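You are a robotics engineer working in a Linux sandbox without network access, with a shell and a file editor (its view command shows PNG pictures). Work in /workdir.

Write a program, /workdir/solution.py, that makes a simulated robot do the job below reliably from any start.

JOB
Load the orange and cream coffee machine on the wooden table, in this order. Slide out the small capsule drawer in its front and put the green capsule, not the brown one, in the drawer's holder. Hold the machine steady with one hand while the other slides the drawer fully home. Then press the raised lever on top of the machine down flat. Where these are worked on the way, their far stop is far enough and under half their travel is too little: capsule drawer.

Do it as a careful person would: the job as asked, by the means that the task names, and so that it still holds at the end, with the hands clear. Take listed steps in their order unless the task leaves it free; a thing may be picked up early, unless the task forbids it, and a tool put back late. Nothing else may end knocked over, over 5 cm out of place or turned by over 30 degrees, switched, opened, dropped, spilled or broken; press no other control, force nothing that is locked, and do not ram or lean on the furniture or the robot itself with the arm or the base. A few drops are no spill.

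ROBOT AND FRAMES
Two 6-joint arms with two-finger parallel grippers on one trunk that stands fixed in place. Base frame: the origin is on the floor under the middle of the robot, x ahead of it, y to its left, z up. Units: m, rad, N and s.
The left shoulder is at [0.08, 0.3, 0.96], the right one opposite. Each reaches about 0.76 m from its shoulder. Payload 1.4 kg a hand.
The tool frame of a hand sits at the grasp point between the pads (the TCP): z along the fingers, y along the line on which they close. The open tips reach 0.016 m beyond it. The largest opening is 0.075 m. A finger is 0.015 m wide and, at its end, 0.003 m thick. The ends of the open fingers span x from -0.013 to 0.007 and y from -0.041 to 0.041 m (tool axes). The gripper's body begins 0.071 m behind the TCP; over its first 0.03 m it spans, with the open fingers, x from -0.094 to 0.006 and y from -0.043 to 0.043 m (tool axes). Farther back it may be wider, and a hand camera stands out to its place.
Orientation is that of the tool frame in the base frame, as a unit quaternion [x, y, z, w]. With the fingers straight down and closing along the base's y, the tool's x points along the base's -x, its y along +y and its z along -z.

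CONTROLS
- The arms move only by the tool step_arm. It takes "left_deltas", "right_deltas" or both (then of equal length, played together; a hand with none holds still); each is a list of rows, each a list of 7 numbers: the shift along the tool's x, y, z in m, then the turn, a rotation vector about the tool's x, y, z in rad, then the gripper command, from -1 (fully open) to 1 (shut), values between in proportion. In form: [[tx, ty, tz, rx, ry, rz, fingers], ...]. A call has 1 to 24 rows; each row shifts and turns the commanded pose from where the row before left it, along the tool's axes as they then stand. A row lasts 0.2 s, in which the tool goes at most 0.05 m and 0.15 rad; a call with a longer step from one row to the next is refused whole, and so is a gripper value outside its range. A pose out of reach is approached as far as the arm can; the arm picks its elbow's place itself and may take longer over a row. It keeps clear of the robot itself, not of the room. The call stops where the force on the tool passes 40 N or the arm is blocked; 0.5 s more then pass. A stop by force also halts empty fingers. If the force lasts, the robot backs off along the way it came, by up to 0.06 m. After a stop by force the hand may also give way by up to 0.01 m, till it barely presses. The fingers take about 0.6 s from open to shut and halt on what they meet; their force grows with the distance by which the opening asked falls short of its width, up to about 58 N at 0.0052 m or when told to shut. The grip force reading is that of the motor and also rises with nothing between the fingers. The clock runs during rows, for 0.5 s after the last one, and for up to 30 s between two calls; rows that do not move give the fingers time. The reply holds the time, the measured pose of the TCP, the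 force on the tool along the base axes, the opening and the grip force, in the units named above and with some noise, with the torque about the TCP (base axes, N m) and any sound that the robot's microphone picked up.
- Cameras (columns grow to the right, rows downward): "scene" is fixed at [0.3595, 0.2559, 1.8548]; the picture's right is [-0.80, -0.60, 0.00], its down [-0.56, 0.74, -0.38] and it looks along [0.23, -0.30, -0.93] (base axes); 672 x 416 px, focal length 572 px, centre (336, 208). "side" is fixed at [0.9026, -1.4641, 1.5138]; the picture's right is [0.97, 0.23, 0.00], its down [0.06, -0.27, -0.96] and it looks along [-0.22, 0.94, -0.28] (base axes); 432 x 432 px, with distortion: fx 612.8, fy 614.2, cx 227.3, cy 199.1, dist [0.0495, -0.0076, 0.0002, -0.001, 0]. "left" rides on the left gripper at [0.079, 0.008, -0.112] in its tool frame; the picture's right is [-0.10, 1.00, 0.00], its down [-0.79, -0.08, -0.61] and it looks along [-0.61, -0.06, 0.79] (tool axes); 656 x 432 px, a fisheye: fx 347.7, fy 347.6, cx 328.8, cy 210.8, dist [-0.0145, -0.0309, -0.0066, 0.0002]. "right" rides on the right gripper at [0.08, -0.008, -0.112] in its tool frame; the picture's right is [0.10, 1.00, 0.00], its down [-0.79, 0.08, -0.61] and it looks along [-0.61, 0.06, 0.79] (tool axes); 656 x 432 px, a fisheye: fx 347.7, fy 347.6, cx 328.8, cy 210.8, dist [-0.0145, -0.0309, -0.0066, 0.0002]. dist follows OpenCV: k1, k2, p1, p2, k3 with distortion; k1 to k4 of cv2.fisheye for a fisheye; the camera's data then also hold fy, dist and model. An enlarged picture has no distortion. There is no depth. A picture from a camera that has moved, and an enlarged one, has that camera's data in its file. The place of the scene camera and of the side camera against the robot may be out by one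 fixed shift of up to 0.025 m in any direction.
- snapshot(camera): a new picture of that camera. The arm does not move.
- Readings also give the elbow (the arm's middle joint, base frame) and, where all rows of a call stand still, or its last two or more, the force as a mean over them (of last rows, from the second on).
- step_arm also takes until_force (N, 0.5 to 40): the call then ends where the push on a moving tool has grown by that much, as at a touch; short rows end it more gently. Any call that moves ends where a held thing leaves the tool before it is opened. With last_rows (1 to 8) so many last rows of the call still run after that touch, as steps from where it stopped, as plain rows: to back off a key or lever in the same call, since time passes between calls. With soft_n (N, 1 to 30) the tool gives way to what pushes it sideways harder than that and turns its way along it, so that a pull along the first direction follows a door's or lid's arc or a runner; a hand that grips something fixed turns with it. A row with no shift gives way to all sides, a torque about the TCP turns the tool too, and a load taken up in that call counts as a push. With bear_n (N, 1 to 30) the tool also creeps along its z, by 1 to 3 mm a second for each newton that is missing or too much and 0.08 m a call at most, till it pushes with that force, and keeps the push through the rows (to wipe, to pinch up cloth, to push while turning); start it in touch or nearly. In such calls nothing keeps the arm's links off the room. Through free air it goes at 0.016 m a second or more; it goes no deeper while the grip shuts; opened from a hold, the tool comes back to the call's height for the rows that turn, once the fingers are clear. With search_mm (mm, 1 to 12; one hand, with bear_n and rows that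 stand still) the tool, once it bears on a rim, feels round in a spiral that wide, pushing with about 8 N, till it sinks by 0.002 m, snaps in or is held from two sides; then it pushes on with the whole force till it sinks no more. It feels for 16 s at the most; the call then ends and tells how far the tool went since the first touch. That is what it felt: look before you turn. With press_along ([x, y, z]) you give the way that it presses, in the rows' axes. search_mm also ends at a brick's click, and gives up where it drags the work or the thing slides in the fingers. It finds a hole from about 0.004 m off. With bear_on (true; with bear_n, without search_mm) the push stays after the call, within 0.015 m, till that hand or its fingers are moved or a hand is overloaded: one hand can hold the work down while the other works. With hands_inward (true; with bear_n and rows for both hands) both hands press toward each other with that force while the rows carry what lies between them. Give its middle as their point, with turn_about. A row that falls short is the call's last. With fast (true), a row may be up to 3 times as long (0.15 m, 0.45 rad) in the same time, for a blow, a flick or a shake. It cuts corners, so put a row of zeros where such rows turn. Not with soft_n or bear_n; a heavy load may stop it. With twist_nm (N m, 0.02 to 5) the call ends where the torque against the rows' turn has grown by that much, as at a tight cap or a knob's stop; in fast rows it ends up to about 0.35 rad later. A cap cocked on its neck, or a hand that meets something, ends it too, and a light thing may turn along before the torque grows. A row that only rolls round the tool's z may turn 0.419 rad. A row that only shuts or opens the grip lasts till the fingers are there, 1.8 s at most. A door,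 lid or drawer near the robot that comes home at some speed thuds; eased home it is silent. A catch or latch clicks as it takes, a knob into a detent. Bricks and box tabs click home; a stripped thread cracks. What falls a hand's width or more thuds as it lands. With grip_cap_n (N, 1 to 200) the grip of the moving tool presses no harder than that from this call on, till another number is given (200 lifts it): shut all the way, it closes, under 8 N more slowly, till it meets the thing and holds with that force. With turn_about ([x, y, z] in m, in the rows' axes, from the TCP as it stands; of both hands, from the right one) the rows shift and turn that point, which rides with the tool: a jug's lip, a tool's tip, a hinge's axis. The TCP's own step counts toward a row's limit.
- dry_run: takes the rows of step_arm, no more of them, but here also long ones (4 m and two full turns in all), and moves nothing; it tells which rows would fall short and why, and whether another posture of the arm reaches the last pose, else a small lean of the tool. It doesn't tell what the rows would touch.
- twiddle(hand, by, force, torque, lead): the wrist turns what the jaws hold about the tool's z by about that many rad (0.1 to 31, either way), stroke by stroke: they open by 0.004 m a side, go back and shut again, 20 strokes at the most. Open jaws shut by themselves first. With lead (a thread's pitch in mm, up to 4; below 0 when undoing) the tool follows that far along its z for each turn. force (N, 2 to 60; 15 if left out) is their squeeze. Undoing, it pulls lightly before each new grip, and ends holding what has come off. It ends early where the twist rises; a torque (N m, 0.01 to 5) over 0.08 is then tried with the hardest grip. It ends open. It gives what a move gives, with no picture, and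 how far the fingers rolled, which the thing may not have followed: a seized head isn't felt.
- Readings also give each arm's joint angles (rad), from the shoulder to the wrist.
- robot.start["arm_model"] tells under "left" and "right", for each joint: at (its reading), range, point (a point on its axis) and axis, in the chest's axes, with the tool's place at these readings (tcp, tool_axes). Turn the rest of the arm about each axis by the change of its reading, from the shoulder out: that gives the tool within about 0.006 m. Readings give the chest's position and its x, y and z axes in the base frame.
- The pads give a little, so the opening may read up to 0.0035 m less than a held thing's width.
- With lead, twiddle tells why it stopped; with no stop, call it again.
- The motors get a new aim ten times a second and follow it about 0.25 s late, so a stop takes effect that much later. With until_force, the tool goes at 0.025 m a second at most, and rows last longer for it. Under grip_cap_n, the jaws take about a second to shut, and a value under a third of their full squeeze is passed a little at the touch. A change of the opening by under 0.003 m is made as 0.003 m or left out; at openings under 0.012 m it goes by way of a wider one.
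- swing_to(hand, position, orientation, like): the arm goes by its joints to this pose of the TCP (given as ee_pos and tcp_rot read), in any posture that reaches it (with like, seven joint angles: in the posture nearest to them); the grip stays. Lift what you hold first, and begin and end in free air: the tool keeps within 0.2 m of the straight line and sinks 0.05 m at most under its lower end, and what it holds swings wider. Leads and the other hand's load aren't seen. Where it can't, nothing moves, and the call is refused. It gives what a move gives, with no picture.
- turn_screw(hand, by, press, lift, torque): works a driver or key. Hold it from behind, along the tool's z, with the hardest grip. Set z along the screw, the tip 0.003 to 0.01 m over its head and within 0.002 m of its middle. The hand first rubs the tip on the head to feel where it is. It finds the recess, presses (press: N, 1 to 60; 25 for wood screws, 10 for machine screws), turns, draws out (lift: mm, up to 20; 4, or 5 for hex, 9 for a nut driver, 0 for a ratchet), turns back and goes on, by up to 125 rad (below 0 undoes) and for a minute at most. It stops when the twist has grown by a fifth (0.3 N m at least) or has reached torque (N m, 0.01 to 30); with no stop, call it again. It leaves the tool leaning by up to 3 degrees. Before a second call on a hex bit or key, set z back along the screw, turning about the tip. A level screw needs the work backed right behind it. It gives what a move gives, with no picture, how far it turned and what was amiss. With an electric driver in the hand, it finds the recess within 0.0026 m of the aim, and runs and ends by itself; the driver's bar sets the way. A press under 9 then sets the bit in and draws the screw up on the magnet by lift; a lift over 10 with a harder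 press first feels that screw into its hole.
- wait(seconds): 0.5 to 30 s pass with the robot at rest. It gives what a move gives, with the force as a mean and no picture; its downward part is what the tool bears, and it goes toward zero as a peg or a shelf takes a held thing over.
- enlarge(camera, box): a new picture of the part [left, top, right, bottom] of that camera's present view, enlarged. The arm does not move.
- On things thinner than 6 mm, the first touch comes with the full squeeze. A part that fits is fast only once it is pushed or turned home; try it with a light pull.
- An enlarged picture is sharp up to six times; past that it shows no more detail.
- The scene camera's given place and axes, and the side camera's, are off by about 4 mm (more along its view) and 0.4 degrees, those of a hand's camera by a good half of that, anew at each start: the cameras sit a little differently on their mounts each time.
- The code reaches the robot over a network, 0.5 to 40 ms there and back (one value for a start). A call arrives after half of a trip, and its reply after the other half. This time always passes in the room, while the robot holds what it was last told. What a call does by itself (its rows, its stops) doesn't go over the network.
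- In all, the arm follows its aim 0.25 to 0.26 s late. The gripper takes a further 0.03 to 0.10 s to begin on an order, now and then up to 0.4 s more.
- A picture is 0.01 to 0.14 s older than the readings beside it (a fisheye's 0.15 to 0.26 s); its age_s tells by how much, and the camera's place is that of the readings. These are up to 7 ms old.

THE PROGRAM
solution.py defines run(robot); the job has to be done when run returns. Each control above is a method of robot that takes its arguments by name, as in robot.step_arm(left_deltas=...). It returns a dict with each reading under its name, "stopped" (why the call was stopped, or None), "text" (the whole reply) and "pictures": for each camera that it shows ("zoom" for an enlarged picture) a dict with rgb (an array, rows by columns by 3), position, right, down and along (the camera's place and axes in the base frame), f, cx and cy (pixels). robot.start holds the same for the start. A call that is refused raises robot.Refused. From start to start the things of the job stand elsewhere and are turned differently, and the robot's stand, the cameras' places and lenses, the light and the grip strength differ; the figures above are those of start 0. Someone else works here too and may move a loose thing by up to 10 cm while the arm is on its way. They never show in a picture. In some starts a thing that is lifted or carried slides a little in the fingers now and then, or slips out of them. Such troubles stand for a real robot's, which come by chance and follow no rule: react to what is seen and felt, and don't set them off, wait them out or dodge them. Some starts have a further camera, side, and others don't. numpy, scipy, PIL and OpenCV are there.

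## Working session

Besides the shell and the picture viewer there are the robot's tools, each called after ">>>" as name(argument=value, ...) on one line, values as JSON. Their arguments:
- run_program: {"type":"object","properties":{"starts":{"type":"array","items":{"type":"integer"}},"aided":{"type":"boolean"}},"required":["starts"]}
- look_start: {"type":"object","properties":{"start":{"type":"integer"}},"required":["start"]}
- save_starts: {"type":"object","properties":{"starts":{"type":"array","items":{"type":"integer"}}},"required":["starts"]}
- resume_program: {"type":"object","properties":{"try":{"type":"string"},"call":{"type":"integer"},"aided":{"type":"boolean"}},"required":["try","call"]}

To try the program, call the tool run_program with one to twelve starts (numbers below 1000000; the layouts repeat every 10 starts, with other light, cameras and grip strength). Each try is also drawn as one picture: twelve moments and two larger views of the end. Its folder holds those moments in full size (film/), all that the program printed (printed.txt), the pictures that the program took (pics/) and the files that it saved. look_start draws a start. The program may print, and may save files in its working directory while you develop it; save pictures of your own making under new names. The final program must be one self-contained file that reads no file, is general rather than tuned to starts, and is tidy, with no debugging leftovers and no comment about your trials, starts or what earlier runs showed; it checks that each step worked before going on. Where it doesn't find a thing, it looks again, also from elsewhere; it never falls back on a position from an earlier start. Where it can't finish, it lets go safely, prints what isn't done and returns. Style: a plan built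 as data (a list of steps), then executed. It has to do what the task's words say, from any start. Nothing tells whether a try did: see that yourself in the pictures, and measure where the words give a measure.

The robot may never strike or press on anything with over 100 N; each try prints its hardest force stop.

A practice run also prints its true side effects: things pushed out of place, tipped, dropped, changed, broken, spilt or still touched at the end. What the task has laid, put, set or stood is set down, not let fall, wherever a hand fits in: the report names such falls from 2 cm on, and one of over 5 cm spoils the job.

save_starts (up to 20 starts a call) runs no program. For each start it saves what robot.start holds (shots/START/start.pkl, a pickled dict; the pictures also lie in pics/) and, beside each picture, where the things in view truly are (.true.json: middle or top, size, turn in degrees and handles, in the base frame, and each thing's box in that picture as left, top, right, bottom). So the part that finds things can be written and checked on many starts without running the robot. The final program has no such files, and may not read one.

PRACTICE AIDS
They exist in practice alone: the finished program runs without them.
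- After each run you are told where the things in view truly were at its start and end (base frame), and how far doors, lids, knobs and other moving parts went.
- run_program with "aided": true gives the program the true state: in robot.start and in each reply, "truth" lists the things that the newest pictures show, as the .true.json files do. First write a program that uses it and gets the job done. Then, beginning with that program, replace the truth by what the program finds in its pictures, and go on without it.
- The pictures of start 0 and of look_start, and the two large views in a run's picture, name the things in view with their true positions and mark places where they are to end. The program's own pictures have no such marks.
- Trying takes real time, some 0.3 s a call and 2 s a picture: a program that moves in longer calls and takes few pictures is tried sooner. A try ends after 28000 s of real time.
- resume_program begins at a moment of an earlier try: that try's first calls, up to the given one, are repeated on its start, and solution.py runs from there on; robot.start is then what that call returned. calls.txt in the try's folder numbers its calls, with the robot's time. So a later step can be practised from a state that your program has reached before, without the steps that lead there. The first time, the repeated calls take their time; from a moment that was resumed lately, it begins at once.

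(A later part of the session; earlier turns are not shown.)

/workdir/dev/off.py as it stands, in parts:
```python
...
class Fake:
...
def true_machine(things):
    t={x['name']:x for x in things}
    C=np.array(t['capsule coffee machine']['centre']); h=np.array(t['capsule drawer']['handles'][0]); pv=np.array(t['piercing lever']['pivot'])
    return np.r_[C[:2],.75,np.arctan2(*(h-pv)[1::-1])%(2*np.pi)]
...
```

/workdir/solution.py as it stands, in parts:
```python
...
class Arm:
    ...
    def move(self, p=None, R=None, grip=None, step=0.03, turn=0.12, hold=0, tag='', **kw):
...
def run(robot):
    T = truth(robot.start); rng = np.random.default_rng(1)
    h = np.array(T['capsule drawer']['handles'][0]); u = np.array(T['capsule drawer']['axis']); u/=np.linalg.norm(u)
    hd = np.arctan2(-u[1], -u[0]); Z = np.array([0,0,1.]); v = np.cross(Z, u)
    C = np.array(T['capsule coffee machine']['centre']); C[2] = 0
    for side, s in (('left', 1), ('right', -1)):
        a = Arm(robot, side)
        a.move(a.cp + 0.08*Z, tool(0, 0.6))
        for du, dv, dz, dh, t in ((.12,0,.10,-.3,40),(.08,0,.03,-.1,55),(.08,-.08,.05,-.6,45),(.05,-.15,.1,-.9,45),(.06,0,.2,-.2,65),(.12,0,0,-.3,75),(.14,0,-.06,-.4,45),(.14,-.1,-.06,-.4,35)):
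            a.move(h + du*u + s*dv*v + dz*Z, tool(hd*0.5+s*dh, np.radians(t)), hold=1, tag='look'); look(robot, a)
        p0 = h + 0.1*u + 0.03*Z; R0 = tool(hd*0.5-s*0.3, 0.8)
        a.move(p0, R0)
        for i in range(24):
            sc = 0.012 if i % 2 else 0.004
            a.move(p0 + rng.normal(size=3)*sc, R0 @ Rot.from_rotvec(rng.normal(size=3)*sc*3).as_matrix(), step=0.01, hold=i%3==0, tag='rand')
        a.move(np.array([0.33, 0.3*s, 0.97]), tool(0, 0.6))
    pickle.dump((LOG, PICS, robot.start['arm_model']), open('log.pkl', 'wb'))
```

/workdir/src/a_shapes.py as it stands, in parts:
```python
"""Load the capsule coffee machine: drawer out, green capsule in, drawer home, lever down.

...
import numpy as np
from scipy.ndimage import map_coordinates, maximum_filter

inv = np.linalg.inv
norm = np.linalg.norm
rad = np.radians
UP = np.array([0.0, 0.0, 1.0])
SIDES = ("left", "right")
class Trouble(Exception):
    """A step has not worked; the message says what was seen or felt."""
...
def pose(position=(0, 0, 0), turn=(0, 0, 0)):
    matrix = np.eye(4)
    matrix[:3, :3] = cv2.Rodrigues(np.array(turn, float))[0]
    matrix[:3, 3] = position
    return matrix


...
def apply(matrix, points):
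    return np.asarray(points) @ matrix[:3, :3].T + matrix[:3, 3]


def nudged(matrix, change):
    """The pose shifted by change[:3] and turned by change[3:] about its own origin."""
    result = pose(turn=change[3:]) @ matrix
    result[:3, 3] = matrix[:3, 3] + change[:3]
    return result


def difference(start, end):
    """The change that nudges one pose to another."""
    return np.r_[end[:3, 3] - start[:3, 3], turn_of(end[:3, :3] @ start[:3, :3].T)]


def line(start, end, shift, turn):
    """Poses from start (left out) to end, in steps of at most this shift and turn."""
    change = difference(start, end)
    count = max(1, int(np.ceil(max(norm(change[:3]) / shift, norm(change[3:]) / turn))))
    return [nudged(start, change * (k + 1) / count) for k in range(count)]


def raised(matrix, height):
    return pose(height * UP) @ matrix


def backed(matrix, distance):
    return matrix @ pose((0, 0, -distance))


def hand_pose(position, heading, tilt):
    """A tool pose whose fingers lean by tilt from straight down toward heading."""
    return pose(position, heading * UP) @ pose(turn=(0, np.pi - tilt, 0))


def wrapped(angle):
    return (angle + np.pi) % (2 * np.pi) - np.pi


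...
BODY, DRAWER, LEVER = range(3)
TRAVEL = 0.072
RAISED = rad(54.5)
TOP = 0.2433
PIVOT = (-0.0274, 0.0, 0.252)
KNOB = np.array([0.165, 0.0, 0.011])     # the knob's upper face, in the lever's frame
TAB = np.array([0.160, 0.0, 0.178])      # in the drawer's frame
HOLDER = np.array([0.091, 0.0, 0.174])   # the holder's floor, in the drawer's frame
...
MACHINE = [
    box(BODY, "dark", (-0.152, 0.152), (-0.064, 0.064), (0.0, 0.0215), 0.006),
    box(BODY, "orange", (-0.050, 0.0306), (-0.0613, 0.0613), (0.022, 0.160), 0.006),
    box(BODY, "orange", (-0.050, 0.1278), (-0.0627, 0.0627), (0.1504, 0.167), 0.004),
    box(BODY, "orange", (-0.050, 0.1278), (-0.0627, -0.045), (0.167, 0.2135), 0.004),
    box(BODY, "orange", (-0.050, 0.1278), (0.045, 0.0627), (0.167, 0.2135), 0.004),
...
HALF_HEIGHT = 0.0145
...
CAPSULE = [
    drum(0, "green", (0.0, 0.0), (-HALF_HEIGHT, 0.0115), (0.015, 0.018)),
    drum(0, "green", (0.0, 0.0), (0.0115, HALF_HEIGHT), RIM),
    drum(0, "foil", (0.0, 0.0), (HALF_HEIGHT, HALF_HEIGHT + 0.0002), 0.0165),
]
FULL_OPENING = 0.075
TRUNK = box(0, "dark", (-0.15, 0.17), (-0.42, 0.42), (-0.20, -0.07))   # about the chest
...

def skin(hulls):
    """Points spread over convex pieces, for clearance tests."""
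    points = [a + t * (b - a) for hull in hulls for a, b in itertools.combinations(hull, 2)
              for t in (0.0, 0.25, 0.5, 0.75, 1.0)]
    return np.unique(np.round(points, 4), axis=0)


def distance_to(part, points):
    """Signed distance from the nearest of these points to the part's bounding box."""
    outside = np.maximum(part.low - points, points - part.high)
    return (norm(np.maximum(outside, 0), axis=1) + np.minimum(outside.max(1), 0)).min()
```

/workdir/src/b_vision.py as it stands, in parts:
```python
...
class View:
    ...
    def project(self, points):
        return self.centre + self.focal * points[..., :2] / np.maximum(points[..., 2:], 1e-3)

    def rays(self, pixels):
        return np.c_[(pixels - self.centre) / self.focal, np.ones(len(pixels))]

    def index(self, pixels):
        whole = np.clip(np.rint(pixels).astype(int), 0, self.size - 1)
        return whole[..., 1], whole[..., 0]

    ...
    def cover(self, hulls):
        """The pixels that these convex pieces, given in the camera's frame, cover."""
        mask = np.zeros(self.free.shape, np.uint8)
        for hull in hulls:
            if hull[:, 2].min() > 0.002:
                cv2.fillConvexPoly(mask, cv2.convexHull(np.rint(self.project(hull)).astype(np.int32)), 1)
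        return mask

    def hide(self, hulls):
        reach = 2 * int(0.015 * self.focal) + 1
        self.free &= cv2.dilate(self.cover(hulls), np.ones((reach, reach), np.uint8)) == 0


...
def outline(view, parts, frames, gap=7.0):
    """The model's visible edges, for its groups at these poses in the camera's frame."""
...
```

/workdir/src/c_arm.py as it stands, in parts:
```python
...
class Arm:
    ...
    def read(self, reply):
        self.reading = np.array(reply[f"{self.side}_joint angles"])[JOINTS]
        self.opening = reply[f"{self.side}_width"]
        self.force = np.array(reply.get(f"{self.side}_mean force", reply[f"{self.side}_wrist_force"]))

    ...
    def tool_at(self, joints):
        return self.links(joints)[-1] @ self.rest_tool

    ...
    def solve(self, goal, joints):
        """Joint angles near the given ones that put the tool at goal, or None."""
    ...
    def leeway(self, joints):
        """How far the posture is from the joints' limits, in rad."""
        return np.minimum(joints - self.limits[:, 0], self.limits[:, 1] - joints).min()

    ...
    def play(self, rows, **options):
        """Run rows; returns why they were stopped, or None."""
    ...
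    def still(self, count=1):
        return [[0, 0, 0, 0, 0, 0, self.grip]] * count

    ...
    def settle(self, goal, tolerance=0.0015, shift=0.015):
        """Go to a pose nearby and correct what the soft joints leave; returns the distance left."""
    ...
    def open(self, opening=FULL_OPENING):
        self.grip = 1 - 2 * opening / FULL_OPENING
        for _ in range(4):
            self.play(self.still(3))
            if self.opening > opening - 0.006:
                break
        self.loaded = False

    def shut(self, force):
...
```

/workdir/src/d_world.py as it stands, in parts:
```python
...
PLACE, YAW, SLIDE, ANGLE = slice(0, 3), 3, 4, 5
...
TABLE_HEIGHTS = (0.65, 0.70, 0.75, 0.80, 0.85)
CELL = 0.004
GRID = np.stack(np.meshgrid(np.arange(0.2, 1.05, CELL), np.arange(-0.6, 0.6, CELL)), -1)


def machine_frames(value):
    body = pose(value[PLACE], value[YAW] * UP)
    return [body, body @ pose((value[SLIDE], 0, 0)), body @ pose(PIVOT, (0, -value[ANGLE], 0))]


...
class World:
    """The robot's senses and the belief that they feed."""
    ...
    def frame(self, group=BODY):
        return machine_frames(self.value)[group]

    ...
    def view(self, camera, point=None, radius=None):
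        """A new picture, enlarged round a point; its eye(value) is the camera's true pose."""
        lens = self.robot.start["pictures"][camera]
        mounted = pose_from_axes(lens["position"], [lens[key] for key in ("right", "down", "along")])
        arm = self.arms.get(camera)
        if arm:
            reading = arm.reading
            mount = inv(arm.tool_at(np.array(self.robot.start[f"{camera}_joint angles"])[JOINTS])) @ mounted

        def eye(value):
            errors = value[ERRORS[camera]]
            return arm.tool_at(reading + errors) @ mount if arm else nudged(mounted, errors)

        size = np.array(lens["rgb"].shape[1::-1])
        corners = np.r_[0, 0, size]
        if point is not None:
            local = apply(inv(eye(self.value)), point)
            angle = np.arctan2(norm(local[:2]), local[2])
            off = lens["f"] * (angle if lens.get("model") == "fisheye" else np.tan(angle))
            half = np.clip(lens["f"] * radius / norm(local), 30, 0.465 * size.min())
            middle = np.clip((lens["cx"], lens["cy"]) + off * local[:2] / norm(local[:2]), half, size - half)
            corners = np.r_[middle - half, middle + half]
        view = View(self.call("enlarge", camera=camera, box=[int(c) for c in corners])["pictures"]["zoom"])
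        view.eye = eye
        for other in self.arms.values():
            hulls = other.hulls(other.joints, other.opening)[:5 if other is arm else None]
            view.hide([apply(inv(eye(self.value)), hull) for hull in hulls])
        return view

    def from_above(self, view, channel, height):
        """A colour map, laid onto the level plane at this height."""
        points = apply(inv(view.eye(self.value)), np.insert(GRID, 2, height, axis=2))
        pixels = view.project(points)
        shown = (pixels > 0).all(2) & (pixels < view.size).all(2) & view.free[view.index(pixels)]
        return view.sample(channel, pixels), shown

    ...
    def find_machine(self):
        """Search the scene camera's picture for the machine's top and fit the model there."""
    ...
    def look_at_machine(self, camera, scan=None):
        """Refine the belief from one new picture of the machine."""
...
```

View /workdir/view/a.png

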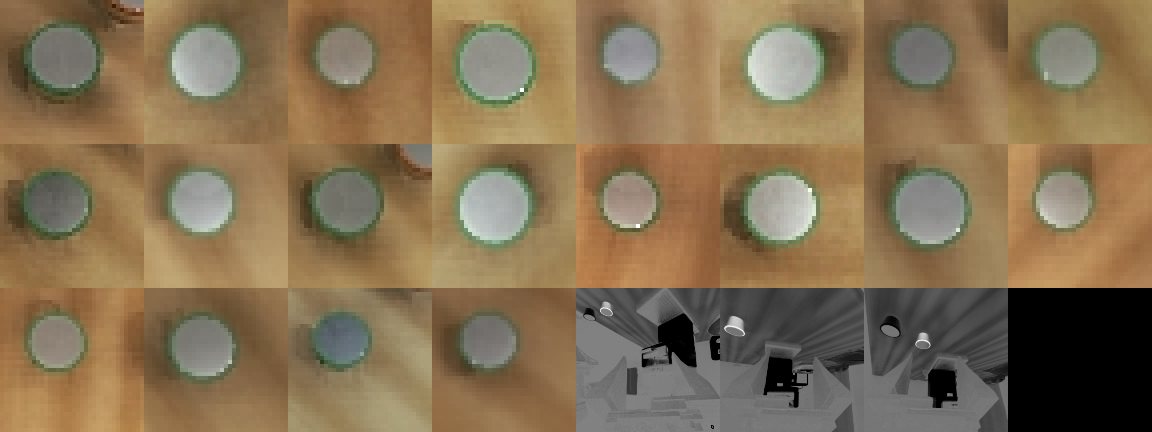

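```bash
cd /workdir/src; cat >> d_world.py <<'E'
    def small_things(self):
        """Places of small things on the wooden table, the greenest first."""
        height = self.value[2] + 2 * HALF_HEIGHT
        view = self.view("scene")
        redness, shown = self.from_above(view, RED, height)
        redness = cv2.GaussianBlur(redness, (0, 0), 1.5)
        around = [np.roll(redness, np.rint(8 * np.array([np.cos(a), np.sin(a)])).astype(int), (0, 1))
                  for a in rad(np.arange(0, 360, 30))]
        score = (np.quantile(around, 0.35, axis=0) - redness) * shown
        machine = view.cover([apply(inv(view.eye(self.value)) @ self.frame(part.group), part.corners)
                              for part in MACHINE[1:]])
        points = np.insert(GRID, 2, height, axis=2)
        score[machine[view.index(view.project(apply(inv(view.eye(self.value)), points)))] > 0] = 0
        peaks = (score > 0.15) & (score == maximum_filter(score, 11))
        greenness = maximum_filter(self.from_above(view, GREEN, height)[0], 11)
        return list(points[peaks][np.argsort(-(score + greenness)[peaks])][:8])

    def fit_capsule(self, view, guess, doubts):
        """The capsule's pose near a guess, and how well it covers the green in the picture."""
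        camera = inv(view.eye(self.value))
        result = fit(view, CAPSULE, lambda change: [camera @ nudged(guess, change)],
                     np.zeros(6), np.diag(np.square(doubts)), search=32)
        found = nudged(guess, result.value)
        seen = camera @ found
        cup, rim, foil = [view.cover([apply(seen, part.corners)]) > 0 for part in CAPSULE]
        faces_us = apply(seen, HALF_HEIGHT * UP) @ seen[:3, 2] < 0
        expected, green = (cup | rim) & ~(foil & faces_us), view.maps[GREEN] > GREENISH
        near = (cv2.dilate((cup | rim).astype(np.uint8), np.ones((25, 25), np.uint8)) > 0) & view.free
        return found, (expected & green & near).sum() / max(1, ((expected | green) & near).sum())

    def look_for_capsule(self, camera, point, radius):
        """The green capsule's pose on a level support about this point, or None."""
        view = self.view(camera, point, radius)
        eye = view.eye(self.value)
        green = ((view.maps[GREEN] > GREENISH) & view.free).astype(np.uint8)
        count, labels = cv2.connectedComponents(cv2.dilate(green, np.ones((7, 7), np.uint8)))
        spots = []
        for label in range(1, count):
            middle, size = cv2.minEnclosingCircle(np.argwhere(labels == label)[:, ::-1].astype(np.float32))
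            ray = eye[:3, :3] @ view.rays(np.array([middle]))[0]
            depth = (point[2] - eye[2, 3]) / ray[2]
            if 0.012 < size * depth / view.focal < 0.04 and norm(eye[:3, 3] + depth * ray - point) < 1.5 * radius:
                spots.append((green[labels == label].sum(), *(eye[:3, 3] + depth * ray)))
        if not spots:
            return None
        guesses = [(pose(max(spots)[1:]) @ rest, doubts) for rest, doubts in RESTING]
        found, overlap = max((self.fit_capsule(view, *guess) for guess in guesses), key=lambda result: result[1])
        return found if overlap > 0.45 else None

E
python3 - <<'E'
s=open('/workdir/src/d_world.py').read()
s=s.replace('''CELL = 0.004
''','''CELL = 0.004
GREENISH = 0.25
# How the capsule can rest (upright, on its lid, on its side), each with the doubts about its pose.
RESTING = ([(pose(turn=(flip, 0, 0)), (0.02, 0.02, 0.006, 0.03, 0.03, 0.001)) for flip in (0, np.pi)]
           + [(pose(turn=yaw * UP) @ pose(turn=(0, rad(80), 0)), (0.02, 0.02, 0.006, 0.03, 0.03, 0.4))
              for yaw in rad(np.arange(0, 360, 45))])
''')
open('/workdir/src/d_world.py','w').write(s)
E
cd /workdir; cat > dev/t3.py <<'E'
exec(open('/workdir/dev/off.py').read())
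for st in range(20):
    R=Fake(st); w=World(R); w.find_machine(); t=time.time()
    P=w.small_things(); off=w.value[:3]-true_machine(R.things)[:3]
    caps=[np.array(t['centre']) for t in R.things if t['name']=='coffee capsule']
    print(st,len(P),[(int(np.argmin([norm((p-off-c)[:2]) for p in P])),round(1e3*min(norm((p-off-c)[:2]) for p in P))) for c in caps],round(time.time()-t,1), np.array(P)[2:,:2].round(2).tolist())
E
python3 dev/t3.py
```

```text
0 8 [(3, 15), (7, 4)] 0.1 [[0.98, 0.43], [0.5, -0.17], [0.65, 0.31], [0.74, 0.28], [0.98, -0.15], [0.49, -0.25]]
1 8 [(1, 4), (3, 6)] 0.1 [[0.96, 0.32], [0.4, -0.23], [0.88, -0.14], [0.85, 0.35], [0.68, 0.18], [0.59, 0.44]]
2 8 [(3, 6), (5, 4)] 0.1 [[0.83, 0.46], [0.35, -0.06], [0.66, 0.36], [0.34, -0.22], [0.83, -0.12], [0.63, 0.19]]
3 8 [(0, 6), (2, 3)] 0.1 [[0.39, -0.03], [0.85, 0.19], [0.88, 0.24], [0.89, 0.06], [0.84, 0.12], [1.04, 0.12]]
4 8 [(1, 5), (1, 110)] 0.1 [[0.86, 0.42], [0.88, -0.16], [0.84, 0.33], [0.46, -0.1], [0.96, -0.6], [0.86, 0.23]]
5 8 [(0, 11), (2, 2)] 0.1 [[0.38, -0.14], [0.85, 0.38], [0.83, 0.46], [0.5, 0.05], [0.94, 0.49], [0.83, 0.51]]
6 8 [(3, 3), (4, 1)] 0.1 [[0.93, 0.46], [0.45, -0.15], [0.44, -0.23], [0.94, -0.14], [0.9, 0.35], [1.02, 0.28]]
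7 8 [(3, 2), (5, 4)] 0.1 [[0.89, 0.45], [0.39, -0.08], [0.89, 0.34], [0.4, -0.22], [0.89, -0.12], [0.64, 0.33]]
8 8 [(1, 13), (1, 95)] 0.1 [[0.88, 0.28], [0.88, 0.38], [0.88, 0.19], [0.65, 0.23], [0.89, -0.18], [0.57, 0.27]]
9 8 [(3, 3), (5, 7)] 0.1 [[0.87, 0.47], [0.38, -0.04], [0.88, -0.1], [0.39, -0.21], [0.84, 0.36], [0.96, 0.3]]
10 8 [(3, 11), (5, 2)] 0.1 [[0.98, 0.42], [0.49, -0.18], [0.98, 0.32], [0.48, -0.26], [0.98, -0.16], [0.73, 0.26]]
11 8 [(2, 6), (6, 4)] 0.1 [[0.42, -0.07], [0.84, 0.36], [0.88, -0.12], [0.98, -0.42], [0.39, -0.22], [0.68, 0.19]]
12 8 [(1, 9), (5, 3)] 0.1 [[0.8, 0.44], [0.91, -0.59], [0.68, 0.32], [0.33, -0.24], [0.82, -0.14], [0.78, 0.34]]
13 8 [(0, 13), (2, 4)] 0.1 [[0.39, -0.05], [0.92, 0.15], [0.8, -0.33], [0.66, -0.59], [0.93, 0.05], [0.88, 0.22]]
14 8 [(1, 4), (1, 108)] 0.1 [[0.86, 0.43], [0.88, -0.15], [0.84, 0.33], [0.68, 0.16], [0.94, 0.27], [0.21, -0.25]]
15 8 [(0, 7), (4, 3)] 0.1 [[0.84, 0.38], [0.66, 0.27], [0.38, -0.15], [0.86, -0.04], [0.84, 0.53], [0.82, 0.44]]
16 8 [(3, 9), (3, 87)] 0.1 [[0.94, 0.24], [0.47, -0.16], [1.05, -0.47], [0.96, -0.15], [1.05, -0.58], [0.74, 0.17]]
17 8 [(3, 8), (5, 1)] 0.1 [[0.86, 0.44], [0.37, -0.08], [0.86, 0.34], [0.38, -0.23], [0.87, -0.13], [0.62, 0.28]]
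18 8 [(0, 12), (0, 94)] 0.1 [[0.87, 0.38], [0.87, 0.22], [0.88, 0.19], [0.58, 0.15], [0.89, -0.18], [0.56, 0.18]]
19 8 [(1, 9), (3, 1)] 0.1 [[0.85, 0.44], [0.38, -0.23], [0.88, -0.12], [0.96, -0.45], [0.85, 0.25], [0.62, 0.29]]
```

```bash
cd /workdir; python3 - <<'E'
s=open('/workdir/src/d_world.py').read()
a=s.index('    def small_things'); b=s.index('    def fit_capsule')
s=s[:a]+'''    def small_things(self):
        """Places of small things that have bare wood round them, the greenest first."""
        view = self.view("scene")
        points = np.insert(GRID, 2, self.value[2] + 2 * HALF_HEIGHT, axis=2)
        redness, shown = self.from_above(view, RED, points[0, 0, 2])
        x, y, _ = np.moveaxis(apply(inv(self.frame()), points), 2, 0)
        beside = (np.abs(x) > 0.15) | (np.abs(y) > 0.07)
        paler = np.median(redness[shown & beside & (np.hypot(x - 0.08, y) < 0.22)]) - redness
        wood = (np.abs(paler) < 0.14) & shown
        offsets = [np.rint(7 * np.array([np.cos(a), np.sin(a)])).astype(int) for a in rad(np.arange(0, 360, 15))]
        around = np.mean([np.roll(wood, offset, (0, 1)) for offset in offsets], axis=0)
        score = around * cv2.GaussianBlur(((paler > 0.14) & shown & beside).astype(np.float32), (0, 0), 2.0)
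        peaks = (score > 0.4) & (score == maximum_filter(score, 9))
        greenness = maximum_filter(self.from_above(view, GREEN, points[0, 0, 2])[0], 11)
        return list(points[peaks][np.argsort(-(score + 2 * greenness)[peaks])][:8])

'''+s[b:]
open('/workdir/src/d_world.py','w').write(s)
E
python3 dev/t3.py
```

```text
0 8 [(0, 3), (2, 2)] 0.1 [[0.49, -0.24], [0.8, -0.12], [0.61, -0.08], [0.66, 0.32], [0.85, 0.22], [0.95, 0.43]]
1 8 [(0, 4), (3, 9)] 0.1 [[0.9, 0.07], [0.39, -0.22], [0.59, 0.43], [0.85, 0.12], [0.85, 0.36], [0.8, -0.01]]
2 8 [(0, 1), (2, 4)] 0.1 [[0.34, -0.22], [0.68, 0.36], [0.72, 0.56], [0.62, 0.56], [0.64, 0.18], [1.05, -0.23]]
3 8 [(0, 3), (2, 2)] 0.1 [[0.39, -0.04], [0.9, -0.12], [0.92, -0.06], [0.82, -0.17], [0.78, -0.16], [0.2, -0.12]]
4 8 [(0, 2), (0, 109)] 0.1 [[0.76, 0.05], [0.8, 0.02], [0.77, 0.53], [0.6, -0.19], [0.74, -0.08], [0.84, 0.34]]
5 8 [(0, 2), (2, 2)] 0.1 [[0.38, -0.14], [0.84, 0.13], [0.85, 0.17], [0.72, 0.22], [0.83, 0.47], [0.53, 0.2]]
6 8 [(0, 1), (2, 1)] 0.1 [[0.44, -0.23], [0.69, 0.56], [0.8, 0.56], [0.79, -0.02], [0.6, -0.08], [0.89, 0.36]]
7 8 [(0, 2), (1, 4)] 0.1 [[0.89, -0.12], [0.8, -0.08], [0.75, 0.56], [0.67, 0.56], [0.73, -0.6], [0.73, -0.6]]
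8 8 [(0, 1), (0, 83)] 0.1 [[0.61, 0.36], [0.66, -0.33], [0.85, 0.29], [0.73, -0.24], [0.63, 0.5], [0.71, 0.5]]
9 8 [(0, 3), (1, 7)] 0.1 [[0.88, -0.11], [0.68, 0.58], [0.74, 0.58], [0.84, 0.38], [0.78, 0.58], [0.84, 0.46]]
10 8 [(0, 4), (2, 2)] 0.1 [[0.48, -0.26], [0.8, 0.54], [0.79, -0.12], [0.9, -0.04], [0.75, 0.54], [0.6, -0.08]]
11 8 [(0, 4), (4, 8)] 0.1 [[0.84, 0.12], [0.87, 0.09], [0.39, -0.22], [0.96, -0.15], [0.97, 0.21], [0.55, 0.25]]
12 8 [(0, 1), (2, 2)] 0.1 [[0.33, -0.24], [0.33, -0.24], [0.68, 0.33], [0.69, 0.29], [0.69, 0.31], [0.67, 0.2]]
13 8 [(0, 4), (2, 4)] 0.1 [[0.39, -0.05], [0.9, -0.1], [0.9, -0.04], [0.53, -0.03], [0.2, -0.13], [0.2, -0.13]]
14 8 [(0, 1), (0, 108)] 0.1 [[0.8, 0.02], [0.76, 0.06], [0.49, -0.18], [0.7, 0.54], [0.58, -0.2], [0.76, -0.04]]
15 8 [(0, 1), (2, 3)] 0.1 [[0.38, -0.15], [0.59, -0.6], [0.6, -0.6], [0.6, -0.6], [0.59, -0.6], [0.6, -0.6]]
16 8 [(0, 3), (0, 79)] 0.1 [[0.82, 0.3], [0.74, 0.54], [0.83, 0.27], [0.8, 0.55], [0.69, 0.37], [0.75, 0.16]]
17 8 [(0, 3), (2, 1)] 0.1 [[0.38, -0.23], [0.68, 0.56], [0.84, -0.06], [0.82, 0.35], [0.69, -0.11], [0.94, 0.18]]
18 8 [(0, 2), (0, 82)] 0.1 [[0.85, 0.29], [0.84, -0.27], [0.87, -0.23], [0.85, 0.36], [0.96, 0.45], [0.85, 0.32]]
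19 8 [(0, 0), (1, 1)] 0.1 [[0.87, -0.11], [0.63, -0.27], [0.82, -0.06], [0.77, -0.12], [0.7, -0.13], [0.53, -0.09]]
```

```bash
cd /workdir; python3 - <<'E'
s=open('/workdir/src/d_world.py').read()
a=s.index('    def small_things'); b=s.index('    def fit_capsule')
s=s[:a]+'''    def small_things(self):
        """Places of small things that have bare wood round them, the greenest first."""
        view = self.view("scene")
        camera = inv(view.eye(self.value))
        view.hide([apply(camera @ self.frame(part.group), part.corners) for part in MACHINE])
        height = self.value[2] + 2 * HALF_HEIGHT
        redness, shown = self.from_above(view, RED, height)
        near = norm(GRID - apply(self.frame(), (0.10, 0, 0))[:2], axis=2)
        paler = np.median(redness[shown & (near < 0.2)]) - redness
        ring = (np.abs(np.hypot(*np.mgrid[-8:9, -8:9]) - 7) < 1).astype(np.float32)
        wood, seen = [cv2.filter2D(mask.astype(np.float32), -1, ring) for mask in (shown & (abs(paler) < 0.14), shown)]
        thing = cv2.GaussianBlur((shown & (paler > 0.14)).astype(np.float32), (0, 0), 2.0)
        score = thing * wood / np.maximum(seen, 0.5 * ring.sum())
        peaks = (score > 0.45) & (score == maximum_filter(score, 9)) & (near < 0.45)
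        greenness = maximum_filter(self.from_above(view, GREEN, height)[0], 11)
        return [np.r_[place, height] for place in GRID[peaks][np.argsort(-(score + 2 * greenness)[peaks])][:8]]

'''+s[b:]
open('/workdir/src/d_world.py','w').write(s)
E
python3 dev/t3.py
```

```text
0 7 [(0, 3), (2, 2)] 0.1 [[0.49, -0.24], [0.6, 0.3], [0.46, -0.28], [0.6, 0.34], [0.31, 0.16]]
1 6 [(0, 4), (3, 9)] 0.1 [[0.59, 0.43], [0.39, -0.22], [0.34, -0.28], [0.22, -0.18]]
2 4 [(0, 1), (3, 4)] 0.1 [[0.57, -0.27], [0.34, -0.22]]
3 4 [(0, 3), (2, 3)] 0.1 [[0.39, -0.04], [0.3, 0.14]]
4 4 [(0, 2), (0, 109)] 0.1 [[0.26, -0.3], [0.58, -0.3]]
5 8 [(0, 2), (2, 2)] 0.1 [[0.38, -0.14], [0.2, -0.1], [0.2, 0.12], [0.2, 0.02], [0.2, 0.36], [0.2, 0.08]]
6 4 [(0, 1), (2, 4)] 0.1 [[0.44, -0.24], [0.55, -0.28]]
7 5 [(0, 2), (1, 4)] 0.1 [[0.51, -0.27], [0.38, -0.27], [0.64, 0.4]]
8 3 [(0, 1), (0, 83)] 0.1 [[0.23, 0.15]]
9 4 [(0, 3), (1, 7)] 0.1 [[0.5, -0.26], [0.38, -0.26]]
10 5 [(0, 4), (2, 2)] 0.1 [[0.48, -0.25], [0.6, 0.32], [0.54, -0.3]]
11 5 [(0, 4), (2, 8)] 0.1 [[0.4, -0.22], [0.31, -0.28], [0.22, -0.2]]
12 5 [(0, 1), (2, 3)] 0.1 [[0.33, -0.24], [0.66, 0.36], [0.21, -0.3]]
13 5 [(0, 4), (2, 4)] 0.1 [[0.39, -0.05], [0.52, 0.32], [0.42, 0.23]]
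14 8 [(0, 1), (6, 103)] 0.1 [[0.88, -0.16], [0.2, -0.02], [0.2, 0.02], [0.2, 0.05], [0.3, -0.3], [0.2, -0.06]]
15 8 [(0, 1), (2, 3)] 0.1 [[0.38, -0.15], [0.2, -0.16], [0.42, -0.2], [0.45, -0.2], [0.2, -0.11], [0.2, -0.09]]
16 3 [(0, 3), (0, 79)] 0.1 [[0.6, -0.3]]
17 8 [(0, 3), (2, 1)] 0.1 [[0.38, -0.23], [0.2, -0.23], [0.2, -0.01], [0.2, -0.04], [0.2, -0.2], [0.2, -0.2]]
18 3 [(0, 2), (0, 82)] 0.1 [[0.29, -0.33]]
19 8 [(0, 0), (1, 1)] 0.1 [[0.2, 0.16], [0.2, -0.07], [0.2, 0.1], [0.2, -0.15], [0.2, -0.03], [0.2, 0.03]]
```

```bash
cd /workdir; python3 - <<'E'
s=open('/workdir/src/d_world.py').read()
s=s.replace("np.maximum(seen, 0.5 * ring.sum())","np.maximum(seen, 0.8 * ring.sum())").replace("(score > 0.45)","(score > 0.5)").replace("np.arange(0.2, 1.05, CELL)","np.arange(0.25, 1.05, CELL)")
open('/workdir/src/d_world.py','w').write(s)
E
python3 dev/t3.py | cut -c1-110
cat > src/e_job.py <<'E'

# ---------------------------------------------------------------- planning

ROOM = 0.02             # clearance that counts as ample
TAB_TILT = rad(52)
PINCH = np.array([-0.003, 0.0, 0.005])   # where the pads hold the capsule's rim, in the tool's frame
CAPSULE_GRIP, TAB_GRIP, HOLD_FORCE = 12, 30, 15


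class Planner:
    """Tests poses for reach and clearance, and moves the arms between them."""

    def __init__(self, world):
        self.world = world

    def clearance(self, arm, joints, opening, parts=MACHINE):
        world = self.world
        hulls = arm.hulls(joints, opening)
        points = skin(hulls)
        local = [apply(inv(frame), points) for frame in machine_frames(world.value)]
        gaps = [distance_to(part, local[part.group]) for part in parts]
        gaps += [points[:, 2].min() - world.value[2], distance_to(TRUNK, apply(inv(world.chest), points))]
        gaps += [distance_to(CAPSULE[1], points - place) for place in world.clutter]
        other = next(a for a in world.arms.values() if a is not arm)
        gaps.append(cKDTree(skin(other.hulls(other.joints, other.opening))).query(points, distance_upper_bound=0.1)[0].min() - 0.02)
        return min(gaps)

    def rate(self, arm, poses, opening, parts=MACHINE):
        """1 for poses with ample room and reach; below 0 for those that can't be taken."""
        rating, joints = 1.0, arm.rest
        for goal in poses:
            joints = arm.solve(goal, joints)
            if joints is None:
                return -9.0
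            rating = min(rating, (arm.leeway(joints) - 0.05) / 0.25, self.clearance(arm, joints, opening, parts) / ROOM)
        return rating

    def travel(self, arm, goal):
        """Go to a pose by the first route that keeps clear of everything known."""
        start, high = arm.tool, self.world.value[2] + 0.30
        lift = [raised(end, max(0.03, high - end[2, 3])) for end in (start, goal)]
        routes = [[], [backed(goal, 0.08)], [backed(start, 0.08)], [backed(start, 0.08), backed(goal, 0.08)],
                  lift, [arm.home], [backed(start, 0.08), arm.home], [backed(start, 0.08), arm.home, backed(goal, 0.08)],
                  [lift[0], arm.home, lift[1]]]
        enough = min(1.0, *[self.rate(arm, [end], arm.opening) for end in (start, goal)]) - 0.15
        best = (-np.inf, None)
        for route in routes:
            stops = [start, *route, goal]
            way = [step for a, b in zip(stops, stops[1:]) for step in line(a, b, 0.03, 0.15)]
            best = max(best, (self.rate(arm, way, arm.opening), stops[1:]), key=lambda entry: entry[0])
            if best[0] >= enough:
                break
        if best[0] < min(0.0, enough):
            raise Trouble(f"the {arm.side} arm finds no clear way")
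        arm.move(*best[1])


# ---------------------------------------------------------------- the steps

class Job:
    def __init__(self, robot):
        self.world = World(robot)
        self.planner = Planner(self.world)
        self.worker = self.helper = self.carrier = self.in_hand = None
        self.calibrated = set()

    @property
    def heading(self):
        """The direction from the machine's front to its back."""
        return wrapped(self.world.value[YAW] - np.pi)

    def at(self, group, point, tilt, swing=0.0):
        """A tool pose at a point of the machine, facing its front but for a swing to the side."""
        return hand_pose(apply(self.world.frame(group), point), self.heading + swing, tilt)

    def at_tab(self, offset=(0, 0, 0)):
        return self.at(DRAWER, TAB + offset, TAB_TILT)

    def go_home(self, arm):
        if norm(difference(arm.tool, arm.home)[:3]) > 0.04:
            self.planner.travel(arm, arm.home)

    def survey(self, arm, scan=None):
        """Look at the machine from well in front of it, which also calibrates this arm."""
        def view(swing):
            return backed(self.at(DRAWER, TAB + (0, 0, 0.01), rad(50), swing), 0.11)

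        swings = -arm.outward * rad([0, 15, 30, 45, 60])
        self.planner.travel(arm, view(max(swings, key=lambda s: self.planner.rate(arm, [view(s)], FULL_OPENING))))
        self.world.look_at_machine(arm.side, scan)
        self.calibrated.add(arm)

    def find_machine(self):
        world = self.world
        world.find_machine()
        poses = [self.at_tab((way, 0, 0)) for way in (0, TRAVEL + 0.06)]

        def ease(arm):
            joints = [arm.solve(goal, arm.rest) for goal in poses]
            return -9 if any(j is None for j in joints) else -arm.outward * self.heading

        self.helper, self.worker = sorted(world.arms.values(), key=ease)

    def grip_tab(self):
        arm, world = self.worker, self.world
        self.survey(arm)
        arm.move(backed(self.at_tab(), 0.045))
        world.look_at_machine(arm.side)
        arm.settle(self.at_tab())
        arm.shut(TAB_GRIP)
        if not 0.038 < arm.opening < 0.05:
            raise Trouble(f"the fingers have not got the drawer's tab (opening {arm.opening:.3f} m)")

    def slide(self, to):
        """Move the gripped tab until the drawer stands out by this much."""
        arm, world = self.worker, self.world
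        way = to - world.value[SLIDE]
        goal = pose(world.frame()[:3, 0] * way) @ arm.tool
        for _ in range(2):
            arm.move(goal, shift=0.008)
            if abs(difference(arm.tool, goal)[:3] @ world.frame()[:3, 0]) < 0.003:
                break
        world.value[SLIDE] = to

    def leave_tab(self):
        arm = self.worker
        arm.open()
        arm.move(backed(arm.tool, 0.05))
        self.survey(arm, scan=(SLIDE, np.linspace(0, TRAVEL, 19)))

    def open_drawer(self):
        self.grip_tab()
        self.slide(TRAVEL)
        self.leave_tab()
        if self.world.value[SLIDE] < TRAVEL - 0.007:
            raise Trouble(f"the drawer has come out by only {self.world.value[SLIDE]:.3f} m")

    def find_capsule(self):
        world = self.world
        things = world.small_things()
        for place in things[:4]:
            world.capsule = world.look_for_capsule("scene", place - HALF_HEIGHT * UP, 0.05)
            if world.capsule is not None:
                world.clutter = [p for p in world.clutter + things if norm((p - world.capsule[:3, 3])[:2]) > 0.03]
                return
        raise Trouble("the green capsule is not to be seen")

    def grasp_at(self, heading, tilt):
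        rim = apply(self.world.capsule, (0, 0, HALF_HEIGHT - 0.002))
        return hand_pose(rim, heading, tilt) @ pose(-PINCH)

    def seat(self, arm, in_hand):
        """The best rated tool pose that stands the held capsule in the holder."""
        centre = apply(self.world.frame(DRAWER), HOLDER + HALF_HEIGHT * UP)
        parts = [part for part in MACHINE if part.group != DRAWER]
        level = inv(in_hand)
        facing = np.arctan2(level[1, 2], level[0, 2])

        def tool(swing):
            return pose(centre, (self.heading + swing - facing) * UP) @ level

        ratings = [(self.planner.rate(arm, [raised(tool(s), h) for h in (0, 0.05)], 0.055, parts) - 0.1 * abs(s), s)
                   for s in rad(np.arange(-70, 71, 10))]
        rating, swing = max(ratings)
        return rating, swing, tool

    def choose_grasp(self, arms):
        choices = []
        for arm, tilt in itertools.product(arms, rad([45, 35])):
            natural = np.arctan2(*(self.world.capsule[:3, 3] - arm.pivots[0])[1::-1])
            for heading in natural + rad(np.arange(-75, 76, 15)):
                grasp = self.grasp_at(heading, tilt)
                rating = self.planner.rate(arm, [grasp, backed(grasp, 0.07)], FULL_OPENING)
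                choices.append((rating - 0.2 * abs(heading - natural) - 0.3 * abs(natural) - abs(tilt - rad(45)), rating, arm, heading, tilt))
        return max(choices, key=lambda choice: (choice[1] > 0.3, choice[0]))[1:]

    def take_capsule(self):
        world = self.world
        for arm in world.arms.values():
            self.go_home(arm)
        self.find_capsule()
        rating, arm, heading, tilt = self.choose_grasp(world.arms.values())
        if rating < 0.3:
            raise Trouble("there is no room to take the capsule")
        if arm not in self.calibrated:
            self.survey(arm)
        for distance in (0.07, 0.07, 0.03):
            self.planner.travel(arm, backed(self.grasp_at(heading, tilt), distance))
            found = world.look_for_capsule(arm.side, world.capsule[:3, 3], 0.07)
            if found is None or norm(found[:3, 3] - world.capsule[:3, 3]) > 0.03:
                raise Trouble("the capsule is no longer where it was")
            world.capsule = found
        arm.settle(self.grasp_at(heading, tilt), shift=0.01)
        arm.shut(CAPSULE_GRIP)
        self.carrier, self.in_hand = arm, inv(arm.tool) @ world.capsule
        arm.move(raised(backed(arm.tool, 0.02), 0.04), shift=0.012)
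        self.check_hold()

    def check_hold(self):
        arm, world = self.carrier, self.world
        if not 0.026 < arm.opening < 0.043:
            raise Trouble(f"the capsule is not in the fingers (opening {arm.opening:.3f} m)")
        guess = arm.tool @ self.in_hand
        found, overlap = world.fit_capsule(world.view(arm.side, guess[:3, 3], 0.045), guess, [0.005] * 3 + [0.15] * 3)
        if overlap < 0.5:
            raise Trouble("the capsule is not seen in the fingers")
        self.in_hand = inv(arm.tool) @ found

    def set_capsule(self):
        arm, world = self.carrier, self.world
        rating, swing, tool = self.seat(arm, self.in_hand)
        self.planner.travel(arm, raised(tool(swing), 0.06))
        for height in (0.022, 0.0):
            self.check_hold()
            world.look_at_machine(arm.side)
            rating, swing, tool = self.seat(arm, self.in_hand)
            arm.settle(raised(tool(swing), height), shift=0.008)
        arm.open(0.056)
        self.carrier = None
        arm.move(raised(arm.tool, 0.04), shift=0.012)
        arm.open()
        self.survey(arm)
        seat = apply(world.frame(DRAWER), HOLDER + HALF_HEIGHT * UP)
        world.capsule = world.look_for_capsule(arm.side, seat, 0.05)
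        print("seat", None if world.capsule is None else ((world.capsule[:3, 3] - seat) * 1e3, world.capsule[2, 2]))

    def hold_machine(self):
        arm, world = self.helper, self.world
        self.go_home(self.worker)
        self.survey(arm)
        arm.shut(TAB_GRIP)
        parts = [part for part in MACHINE if part.paint != "cream"]

        def spot(x, tilt, swing):
            return backed(self.at(BODY, (x, -0.043 * arm.outward, TOP + 0.004), tilt, swing), 0.016)

        choices = itertools.product((0.02, 0.04), rad([45, 55, 65]), -arm.outward * rad([40, 55, 70, 85]))
        rated = [(self.planner.rate(arm, [spot(*c), raised(spot(*c), 0.04)], 0.0, parts[5:]), c) for c in choices]
        rating, choice = max(rated, key=lambda entry: entry[0] - 0.1 * entry[1][1])
        print("hold", rating, np.degrees(choice[1:]), choice[0])
        self.planner.travel(arm, raised(spot(*choice), 0.04))
        world.look_at_machine(arm.side)
        arm.settle(raised(spot(*choice), 0.008), tolerance=0.003)
        arm.move(raised(spot(*choice), -0.008), shift=0.006, touching=True)
        arm.play(arm.still(6), bear_n=HOLD_FORCE, bear_on=True, press_along=(-arm.aim[2, :3]).tolist())

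    def shut_drawer(self):
        arm, world = self.worker, self.world
        self.grip_tab()
        self.slide(0.012)
        out = world.frame()[:3, 0]
        start = arm.tool
        for way in (0.012, 0.017, 0.024, 0.032):
            arm.move(pose(-way * out) @ start, shift=0.004, touching=True)
            world.view("scene", apply(world.frame(), (0.1, 0, 0.2)), 0.15)
        arm.move(pose(-0.012 * out) @ start, touching=True)
        world.value[SLIDE] = 0
        self.leave_tab()

    def release_machine(self):
        arm = self.helper
        arm.aim = arm.tool_at(arm.reading)
        arm.move(raised(arm.tool, 0.09))
        self.go_home(arm)

    def at_knob(self, angle, lift):
        lever = self.world.frame() @ pose(PIVOT, (0, -angle, 0))
        return hand_pose(apply(lever, KNOB + lift * UP), self.heading, rad(65)) @ pose((-0.006, 0, 0.012))

    def press_lever(self):
        arm, world = self.worker, self.world
        arm.shut(TAB_GRIP)
        self.planner.travel(arm, backed(self.at_knob(RAISED, 0.03), 0.08))
        world.view(arm.side, apply(world.frame(LEVER), KNOB), 0.2)
        arm.move(self.at_knob(RAISED, 0.03))
        for angle in rad([54, 45, 35, 25, 15, 5, -3, -10, -17]):
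            arm.move(self.at_knob(angle, 0), shift=0.008, touching=True)
            world.view("scene", apply(world.frame(), (0.1, 0, 0.2)), 0.2)
        arm.move(self.at_knob(0, 0.06))
        arm.open()
        self.survey(arm, scan=(ANGLE, np.linspace(0, RAISED, 19)))

    def clear_hands(self):
        for arm in self.world.arms.values():
            self.go_home(arm)

E
cat > src/f_plan.py <<'E'

def run(robot):
    job = Job(robot)
    for step in (Job.find_machine, Job.open_drawer, Job.take_capsule, Job.set_capsule, Job.hold_machine, Job.shut_drawer, Job.release_machine, Job.press_lever, Job.clear_hands):
        step(job)
E
python3 - <<'E'
s=open('/workdir/src/a_shapes.py').read()
s=s.replace("from scipy.ndimage import map_coordinates, maximum_filter\n","from scipy.ndimage import map_coordinates, maximum_filter\nfrom scipy.spatial import cKDTree\n")
a=s.index('def skin'); b=s.index('def distance_to')
s=s[:a]+'''def skin(hulls):
    """Points spread over convex pieces, for clearance tests."""
    points = list(hulls)
    for hull in hulls:
        first, second = [hull[index] for index in np.triu_indices(len(hull), 1)]
        points += [first + share * (second - first) for share in (0.25, 0.5, 0.75)]
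    return np.vstack(points)


'''+s[b:]
open('/workdir/src/a_shapes.py','w').write(s)
E
cat > dev/dbg.py <<'E'


# ======================= development instrumentation (not part of the final program)
import time as _time, pickle as _pickle, traceback as _tb
np.set_printoptions(precision=3, suppress=True, linewidth=200)
_LOG = open('log.txt', 'w'); _W = {}; _N = [0]; _SAVE = []
_print = print
def print(*a):
    _print(*a, file=_LOG); _LOG.flush()
def _truth(r):
    T = r.get('truth')
    if not T: return ''
    out = ''
    for t in T:
        n = t['name']
        if n == 'capsule drawer': out += ' s=%.4f' % t['now']
        if n == 'piercing lever': out += ' lev=%.1f' % t['now']
        if n == 'capsule coffee machine': out += ' M=%s/%s/%s' % (t['centre'][:2], t['yaw'], t['tilt'])
        if n == 'coffee capsule': out += ' C=%s/%s' % (t['centre'], t['tilt'])
    return out
_call = World.call
def _c(self, name, **k):
    _W['w'] = self; _N[0] += 1
    r = _call(self, name, **k)
    if name == 'enlarge':
        _W['rgb'] = r['pictures']['zoom']
        print('  #%d pic %s%s' % (_N[0], k['camera'], _truth(r)))
    else:
        for s in SIDES:
            if s + '_deltas' in k:
                a = self.arms[s]; m = inv(self.frame()) @ a.tool
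                snd = [l for l in r['text'].splitlines() if any(x in l.lower() for x in ('sound', 'click', 'thud', 'hear', 'short', 'bear'))]
                print('  #%d t%.1f %s n%d %s uvz %s F(uvz) %s w %.4f %s %s' % (_N[0], r['time_s'], s[0], len(k[s + '_deltas']), {a_: b for a_, b in k.items() if 'deltas' not in a_ and a_ != 'press_along'} or '', (m[:3, 3] * 1e3).round(1), (a.force @ self.frame()[:3, :3]).round(1), a.opening, r['stopped'] or '', snd or ''))
    return r
World.call = _c
_view = World.view
def _v(self, *a, **k):
    v = _view(self, *a, **k); v.pic = _W['rgb']; v.n = _N[0]; return v
World.view = _v
def _draw(view, parts, frames, name):
    im = view.pic['rgb'].copy(); im[~view.free] = (im[~view.free] * 0.7 + [0, 0, 70]).astype(np.uint8)
    e = outline(view, parts, frames)
    for p in e.pixel: cv2.circle(im, tuple(int(x) for x in p * 16), 18, (255, 0, 255), -1, cv2.LINE_AA, 4)
    cv2.imwrite('v%03d_%s.jpg' % (view.n, name), im[..., ::-1])
_fm = World.fit_machine
def _f(self, view, value, spread, search, scan=None):
    r = _fm(self, view, value, spread, search, scan)
    fr = [inv(view.eye(r.value)) @ f for f in machine_frames(r.value)]
    P = np.array([0.16, 0, 0.18]); d = apply(inv(fr[0]), apply(inv(view.eye(value)) @ machine_frames(value)[0], P)) - P
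    print('     machine fit n %d share %.2f s %.4f lev %.1f corr %s' % (r.matches, r.share, r.value[SLIDE], np.degrees(r.value[ANGLE]), (d * 1e3).round(1)))
    _draw(view, MACHINE, fr, 'm'); _SAVE.append(('m', view.n, view.pic, np.packbits(view.free), fr, r.value))
    return r
World.fit_machine = _f
_fc = World.fit_capsule
def _g(self, view, guess, doubts):
    f, o = _fc(self, view, guess, doubts)
    if o > getattr(view, 'best', -1):
        view.second = getattr(view, 'best', -1); view.best = o; view.found = f
    else: view.second = max(view.second, o)
    _W['cv'] = view
    return f, o
World.fit_capsule = _g
def _report(self):
    v = _W.pop('cv', None)
    if v is not None:
        fr = [inv(v.eye(self.value)) @ v.found]
        print('     capsule overlap %.2f (next %.2f) xyz %s uvz %s axis %s' % (v.best, v.second, v.found[:3, 3], (apply(inv(self.frame()), v.found[:3, 3]) * 1e3).round(1), v.found[:3, 2] @ self.frame()[:3, :3]))
        _draw(v, CAPSULE, fr, 'c'); _SAVE.append(('c', v.n, v.pic, np.packbits(v.free), fr, None))
def _wrap(cls, name, after=None, loud=True):
    f = getattr(cls, name)
    def g(self, *a, **k):
        if loud: print('>', name, *[getattr(x, 'side', '') for x in a])
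        try: r = f(self, *a, **k)
        except Trouble as e:
            if loud: print('!!', name, e)
            raise
        finally:
            if after: after(self)
        return r
    setattr(cls, name, g)
_wrap(World, 'look_for_capsule', _report, False)
def _rh(self):
    _report(self.world)
    if self.in_hand is not None: print('     in hand', (self.in_hand[:3, 3] * 1e3).round(1), self.in_hand[:3, 2])
_wrap(Job, 'check_hold', _rh, False)
for _n in 'find_machine open_drawer take_capsule set_capsule hold_machine shut_drawer release_machine press_lever clear_hands survey grip_tab leave_tab find_capsule'.split():
    if hasattr(Job, _n): _wrap(Job, _n)
_settle = Arm.settle
def _s(self, goal, *a, **k):
    m = _settle(self, goal, *a, **k); print('     settled', (difference(self.tool, goal)[:3] @ self.world.frame()[:3, :3] * 1e3).round(1)); return m
Arm.settle = _s
_run = run
def run(robot):
    t = _time.process_time()
    try: _run(robot)
    except Exception as e:
        print(_tb.format_exc()); _print('EXC', repr(e)[:200])
    w = _W['w']; print('belief', w.value, 'cpu %.0f' % (_time.process_time() - t))
    _pickle.dump(_SAVE, open('fits.pkl', 'wb'))
E
cat > dev/mk.sh <<'E'
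cd /workdir; cat src/[a-z]_*.py $@ > solution.py; python3 -c "exec(open('/workdir/solution.py').read().replace(\"open('log.txt', 'w')\",'None'))"
E
sh dev/mk.sh dev/dbg.py
```

```text
0 3 [(0, 3), (2, 2)] 0.1 [[0.49, -0.24]]
1 4 [(0, 2), (2, 9)] 0.1 [[0.39, -0.22], [0.59, 0.43]]
2 3 [(0, 3), (2, 2)] 0.1 [[0.35, -0.22]]
3 5 [(0, 1), (2, 2)] 0.1 [[0.39, -0.04], [0.25, 0.02], [0.25, 0.09]]
4 2 [(0, 1), (0, 109)] 0.1 []
5 3 [(0, 2), (2, 1)] 0.1 [[0.38, -0.14]]
6 8 [(0, 2), (2, 0)] 0.1 [[0.44, -0.23], [0.25, 0.32], [0.25, -0.08], [0.25, -0.04], [0.25, -0.01], [0.25, -0.
7 2 [(0, 4), (1, 6)] 0.1 []
8 3 [(0, 2), (0, 83)] 0.1 [[0.61, 0.36]]
9 3 [(0, 5), (1, 4)] 0.1 [[0.39, -0.21]]
10 3 [(0, 3), (2, 4)] 0.1 [[0.48, -0.25]]
11 3 [(0, 4), (2, 8)] 0.1 [[0.4, -0.22]]
12 3 [(0, 4), (2, 1)] 0.1 [[0.33, -0.24]]
13 5 [(0, 2), (2, 2)] 0.1 [[0.39, -0.05], [0.25, 0.06], [0.25, 0.0]]
14 2 [(0, 1), (0, 108)] 0.1 []
15 3 [(0, 2), (2, 3)] 0.1 [[0.37, -0.15]]
16 2 [(0, 1), (0, 78)] 0.1 []
17 3 [(0, 3), (1, 1)] 0.1 [[0.87, -0.13]]
18 1 [(0, 1), (0, 82)] 0.1 []
19 2 [(0, 2), (1, 2)] 0.1 []
```

>>> run_program(starts=[2], aided=true)

```text
start 2: the program ran to its end; ended at 115 s after 92 calls; force stops 0; side effects: none; picture: runs/008_start2/film.png
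truly, at the start (base frame, m): capsule drawer middle [0.488, 0.03, 0.924], slid to 0.0001 (shut 0.0, open 0.072); coffee capsule middle [0.355, -0.065, 0.764], turned -158.0 degrees; capsule holder top [0.511, 0.03, 0.924], turned -90.0 degrees; capsule coffee machine middle [0.602, 0.03, 0.871], turned -90.0 degrees; piercing lever middle [0.575, 0.03, 1.079], turned to 54.4 degrees (shut 0.0, open 55.0); coffee capsule middle [0.35, -0.24, 0.764], turned -180.0 degrees; crumb of crust middle [0.325, 0.24, 0.752], turned 180.0 degrees; napkin middle [0.327, 0.387, 0.751], its own corners [[0.47, 0.525, 0.751], [0.21, 0.532, 0.753], [0.195, 0.266, 0.751], [0.455, 0.259, 0.752]], 100% lying open; crumb of crust middle [0.3, 0.224, 0.752], turned -113.0 degrees; crumb of crust middle [0.278, 0.244, 0.753], turned -46.0 degrees; mandarin middle [0.558, 0.27, 0.779], turned 180.0 degrees; crumb of crust middle [0.255, 0.228, 0.751], turned 22.0 degrees; fruit bowl middle [0.6, 0.27, 0.779], turned -180.0 degrees; mandarin middle [0.613, 0.242, 0.778], turned 180.0 degrees; mandarin middle [0.622, 0.299, 0.779], turned -179.0 degrees; short coffee button middle [0.51, 0.069, 0.995], slid to -0.0 (shut 0.0, open 0.002)
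truly, at the end (base frame, m): capsule drawer middle [0.493, 0.031, 0.924], slid to 0.0 (shut 0.0, open 0.072); coffee capsule middle [0.514, 0.032, 0.939], turned 149.0 degrees; capsule holder top [0.516, 0.031, 0.924], turned -90.0 degrees; capsule coffee machine middle [0.607, 0.03, 0.871], turned -90.0 degrees; piercing lever middle [0.579, 0.03, 1.079], turned to 54.4 degrees (shut 0.0, open 55.0); short coffee button middle [0.515, 0.07, 0.995], slid to -0.0 (shut 0.0, open 0.002); long coffee button middle [0.514, -0.008, 0.995], slid to -0.0 (shut 0.0, open 0.002); coffee capsule middle [0.35, -0.24, 0.764], turned -180.0 degrees; coffee machine tank middle [0.728, 0.024, 0.877], turned 180.0 degrees
truly, parts that move: capsule drawer slides from 0 (shut) to 72 (open) mm: 0.1 at the start, -0 to 66.8 on the way, 0 at the end; piercing lever turns from 0 (shut) to 55 (open) degrees: 54.4 at the start, 54.4 to 54.4 on the way, 54.4 at the end; short coffee button slides from 0 (shut) to 2 (open) mm: -0 at the start, -0 to -0 on the way, -0 at the end; long coffee button slides from 0 (shut) to 2 (open) mm: -0 at the start, -0 to -0 on the way, -0 at the end
EXC Trouble('the left arm does not reach where it has to go')
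```

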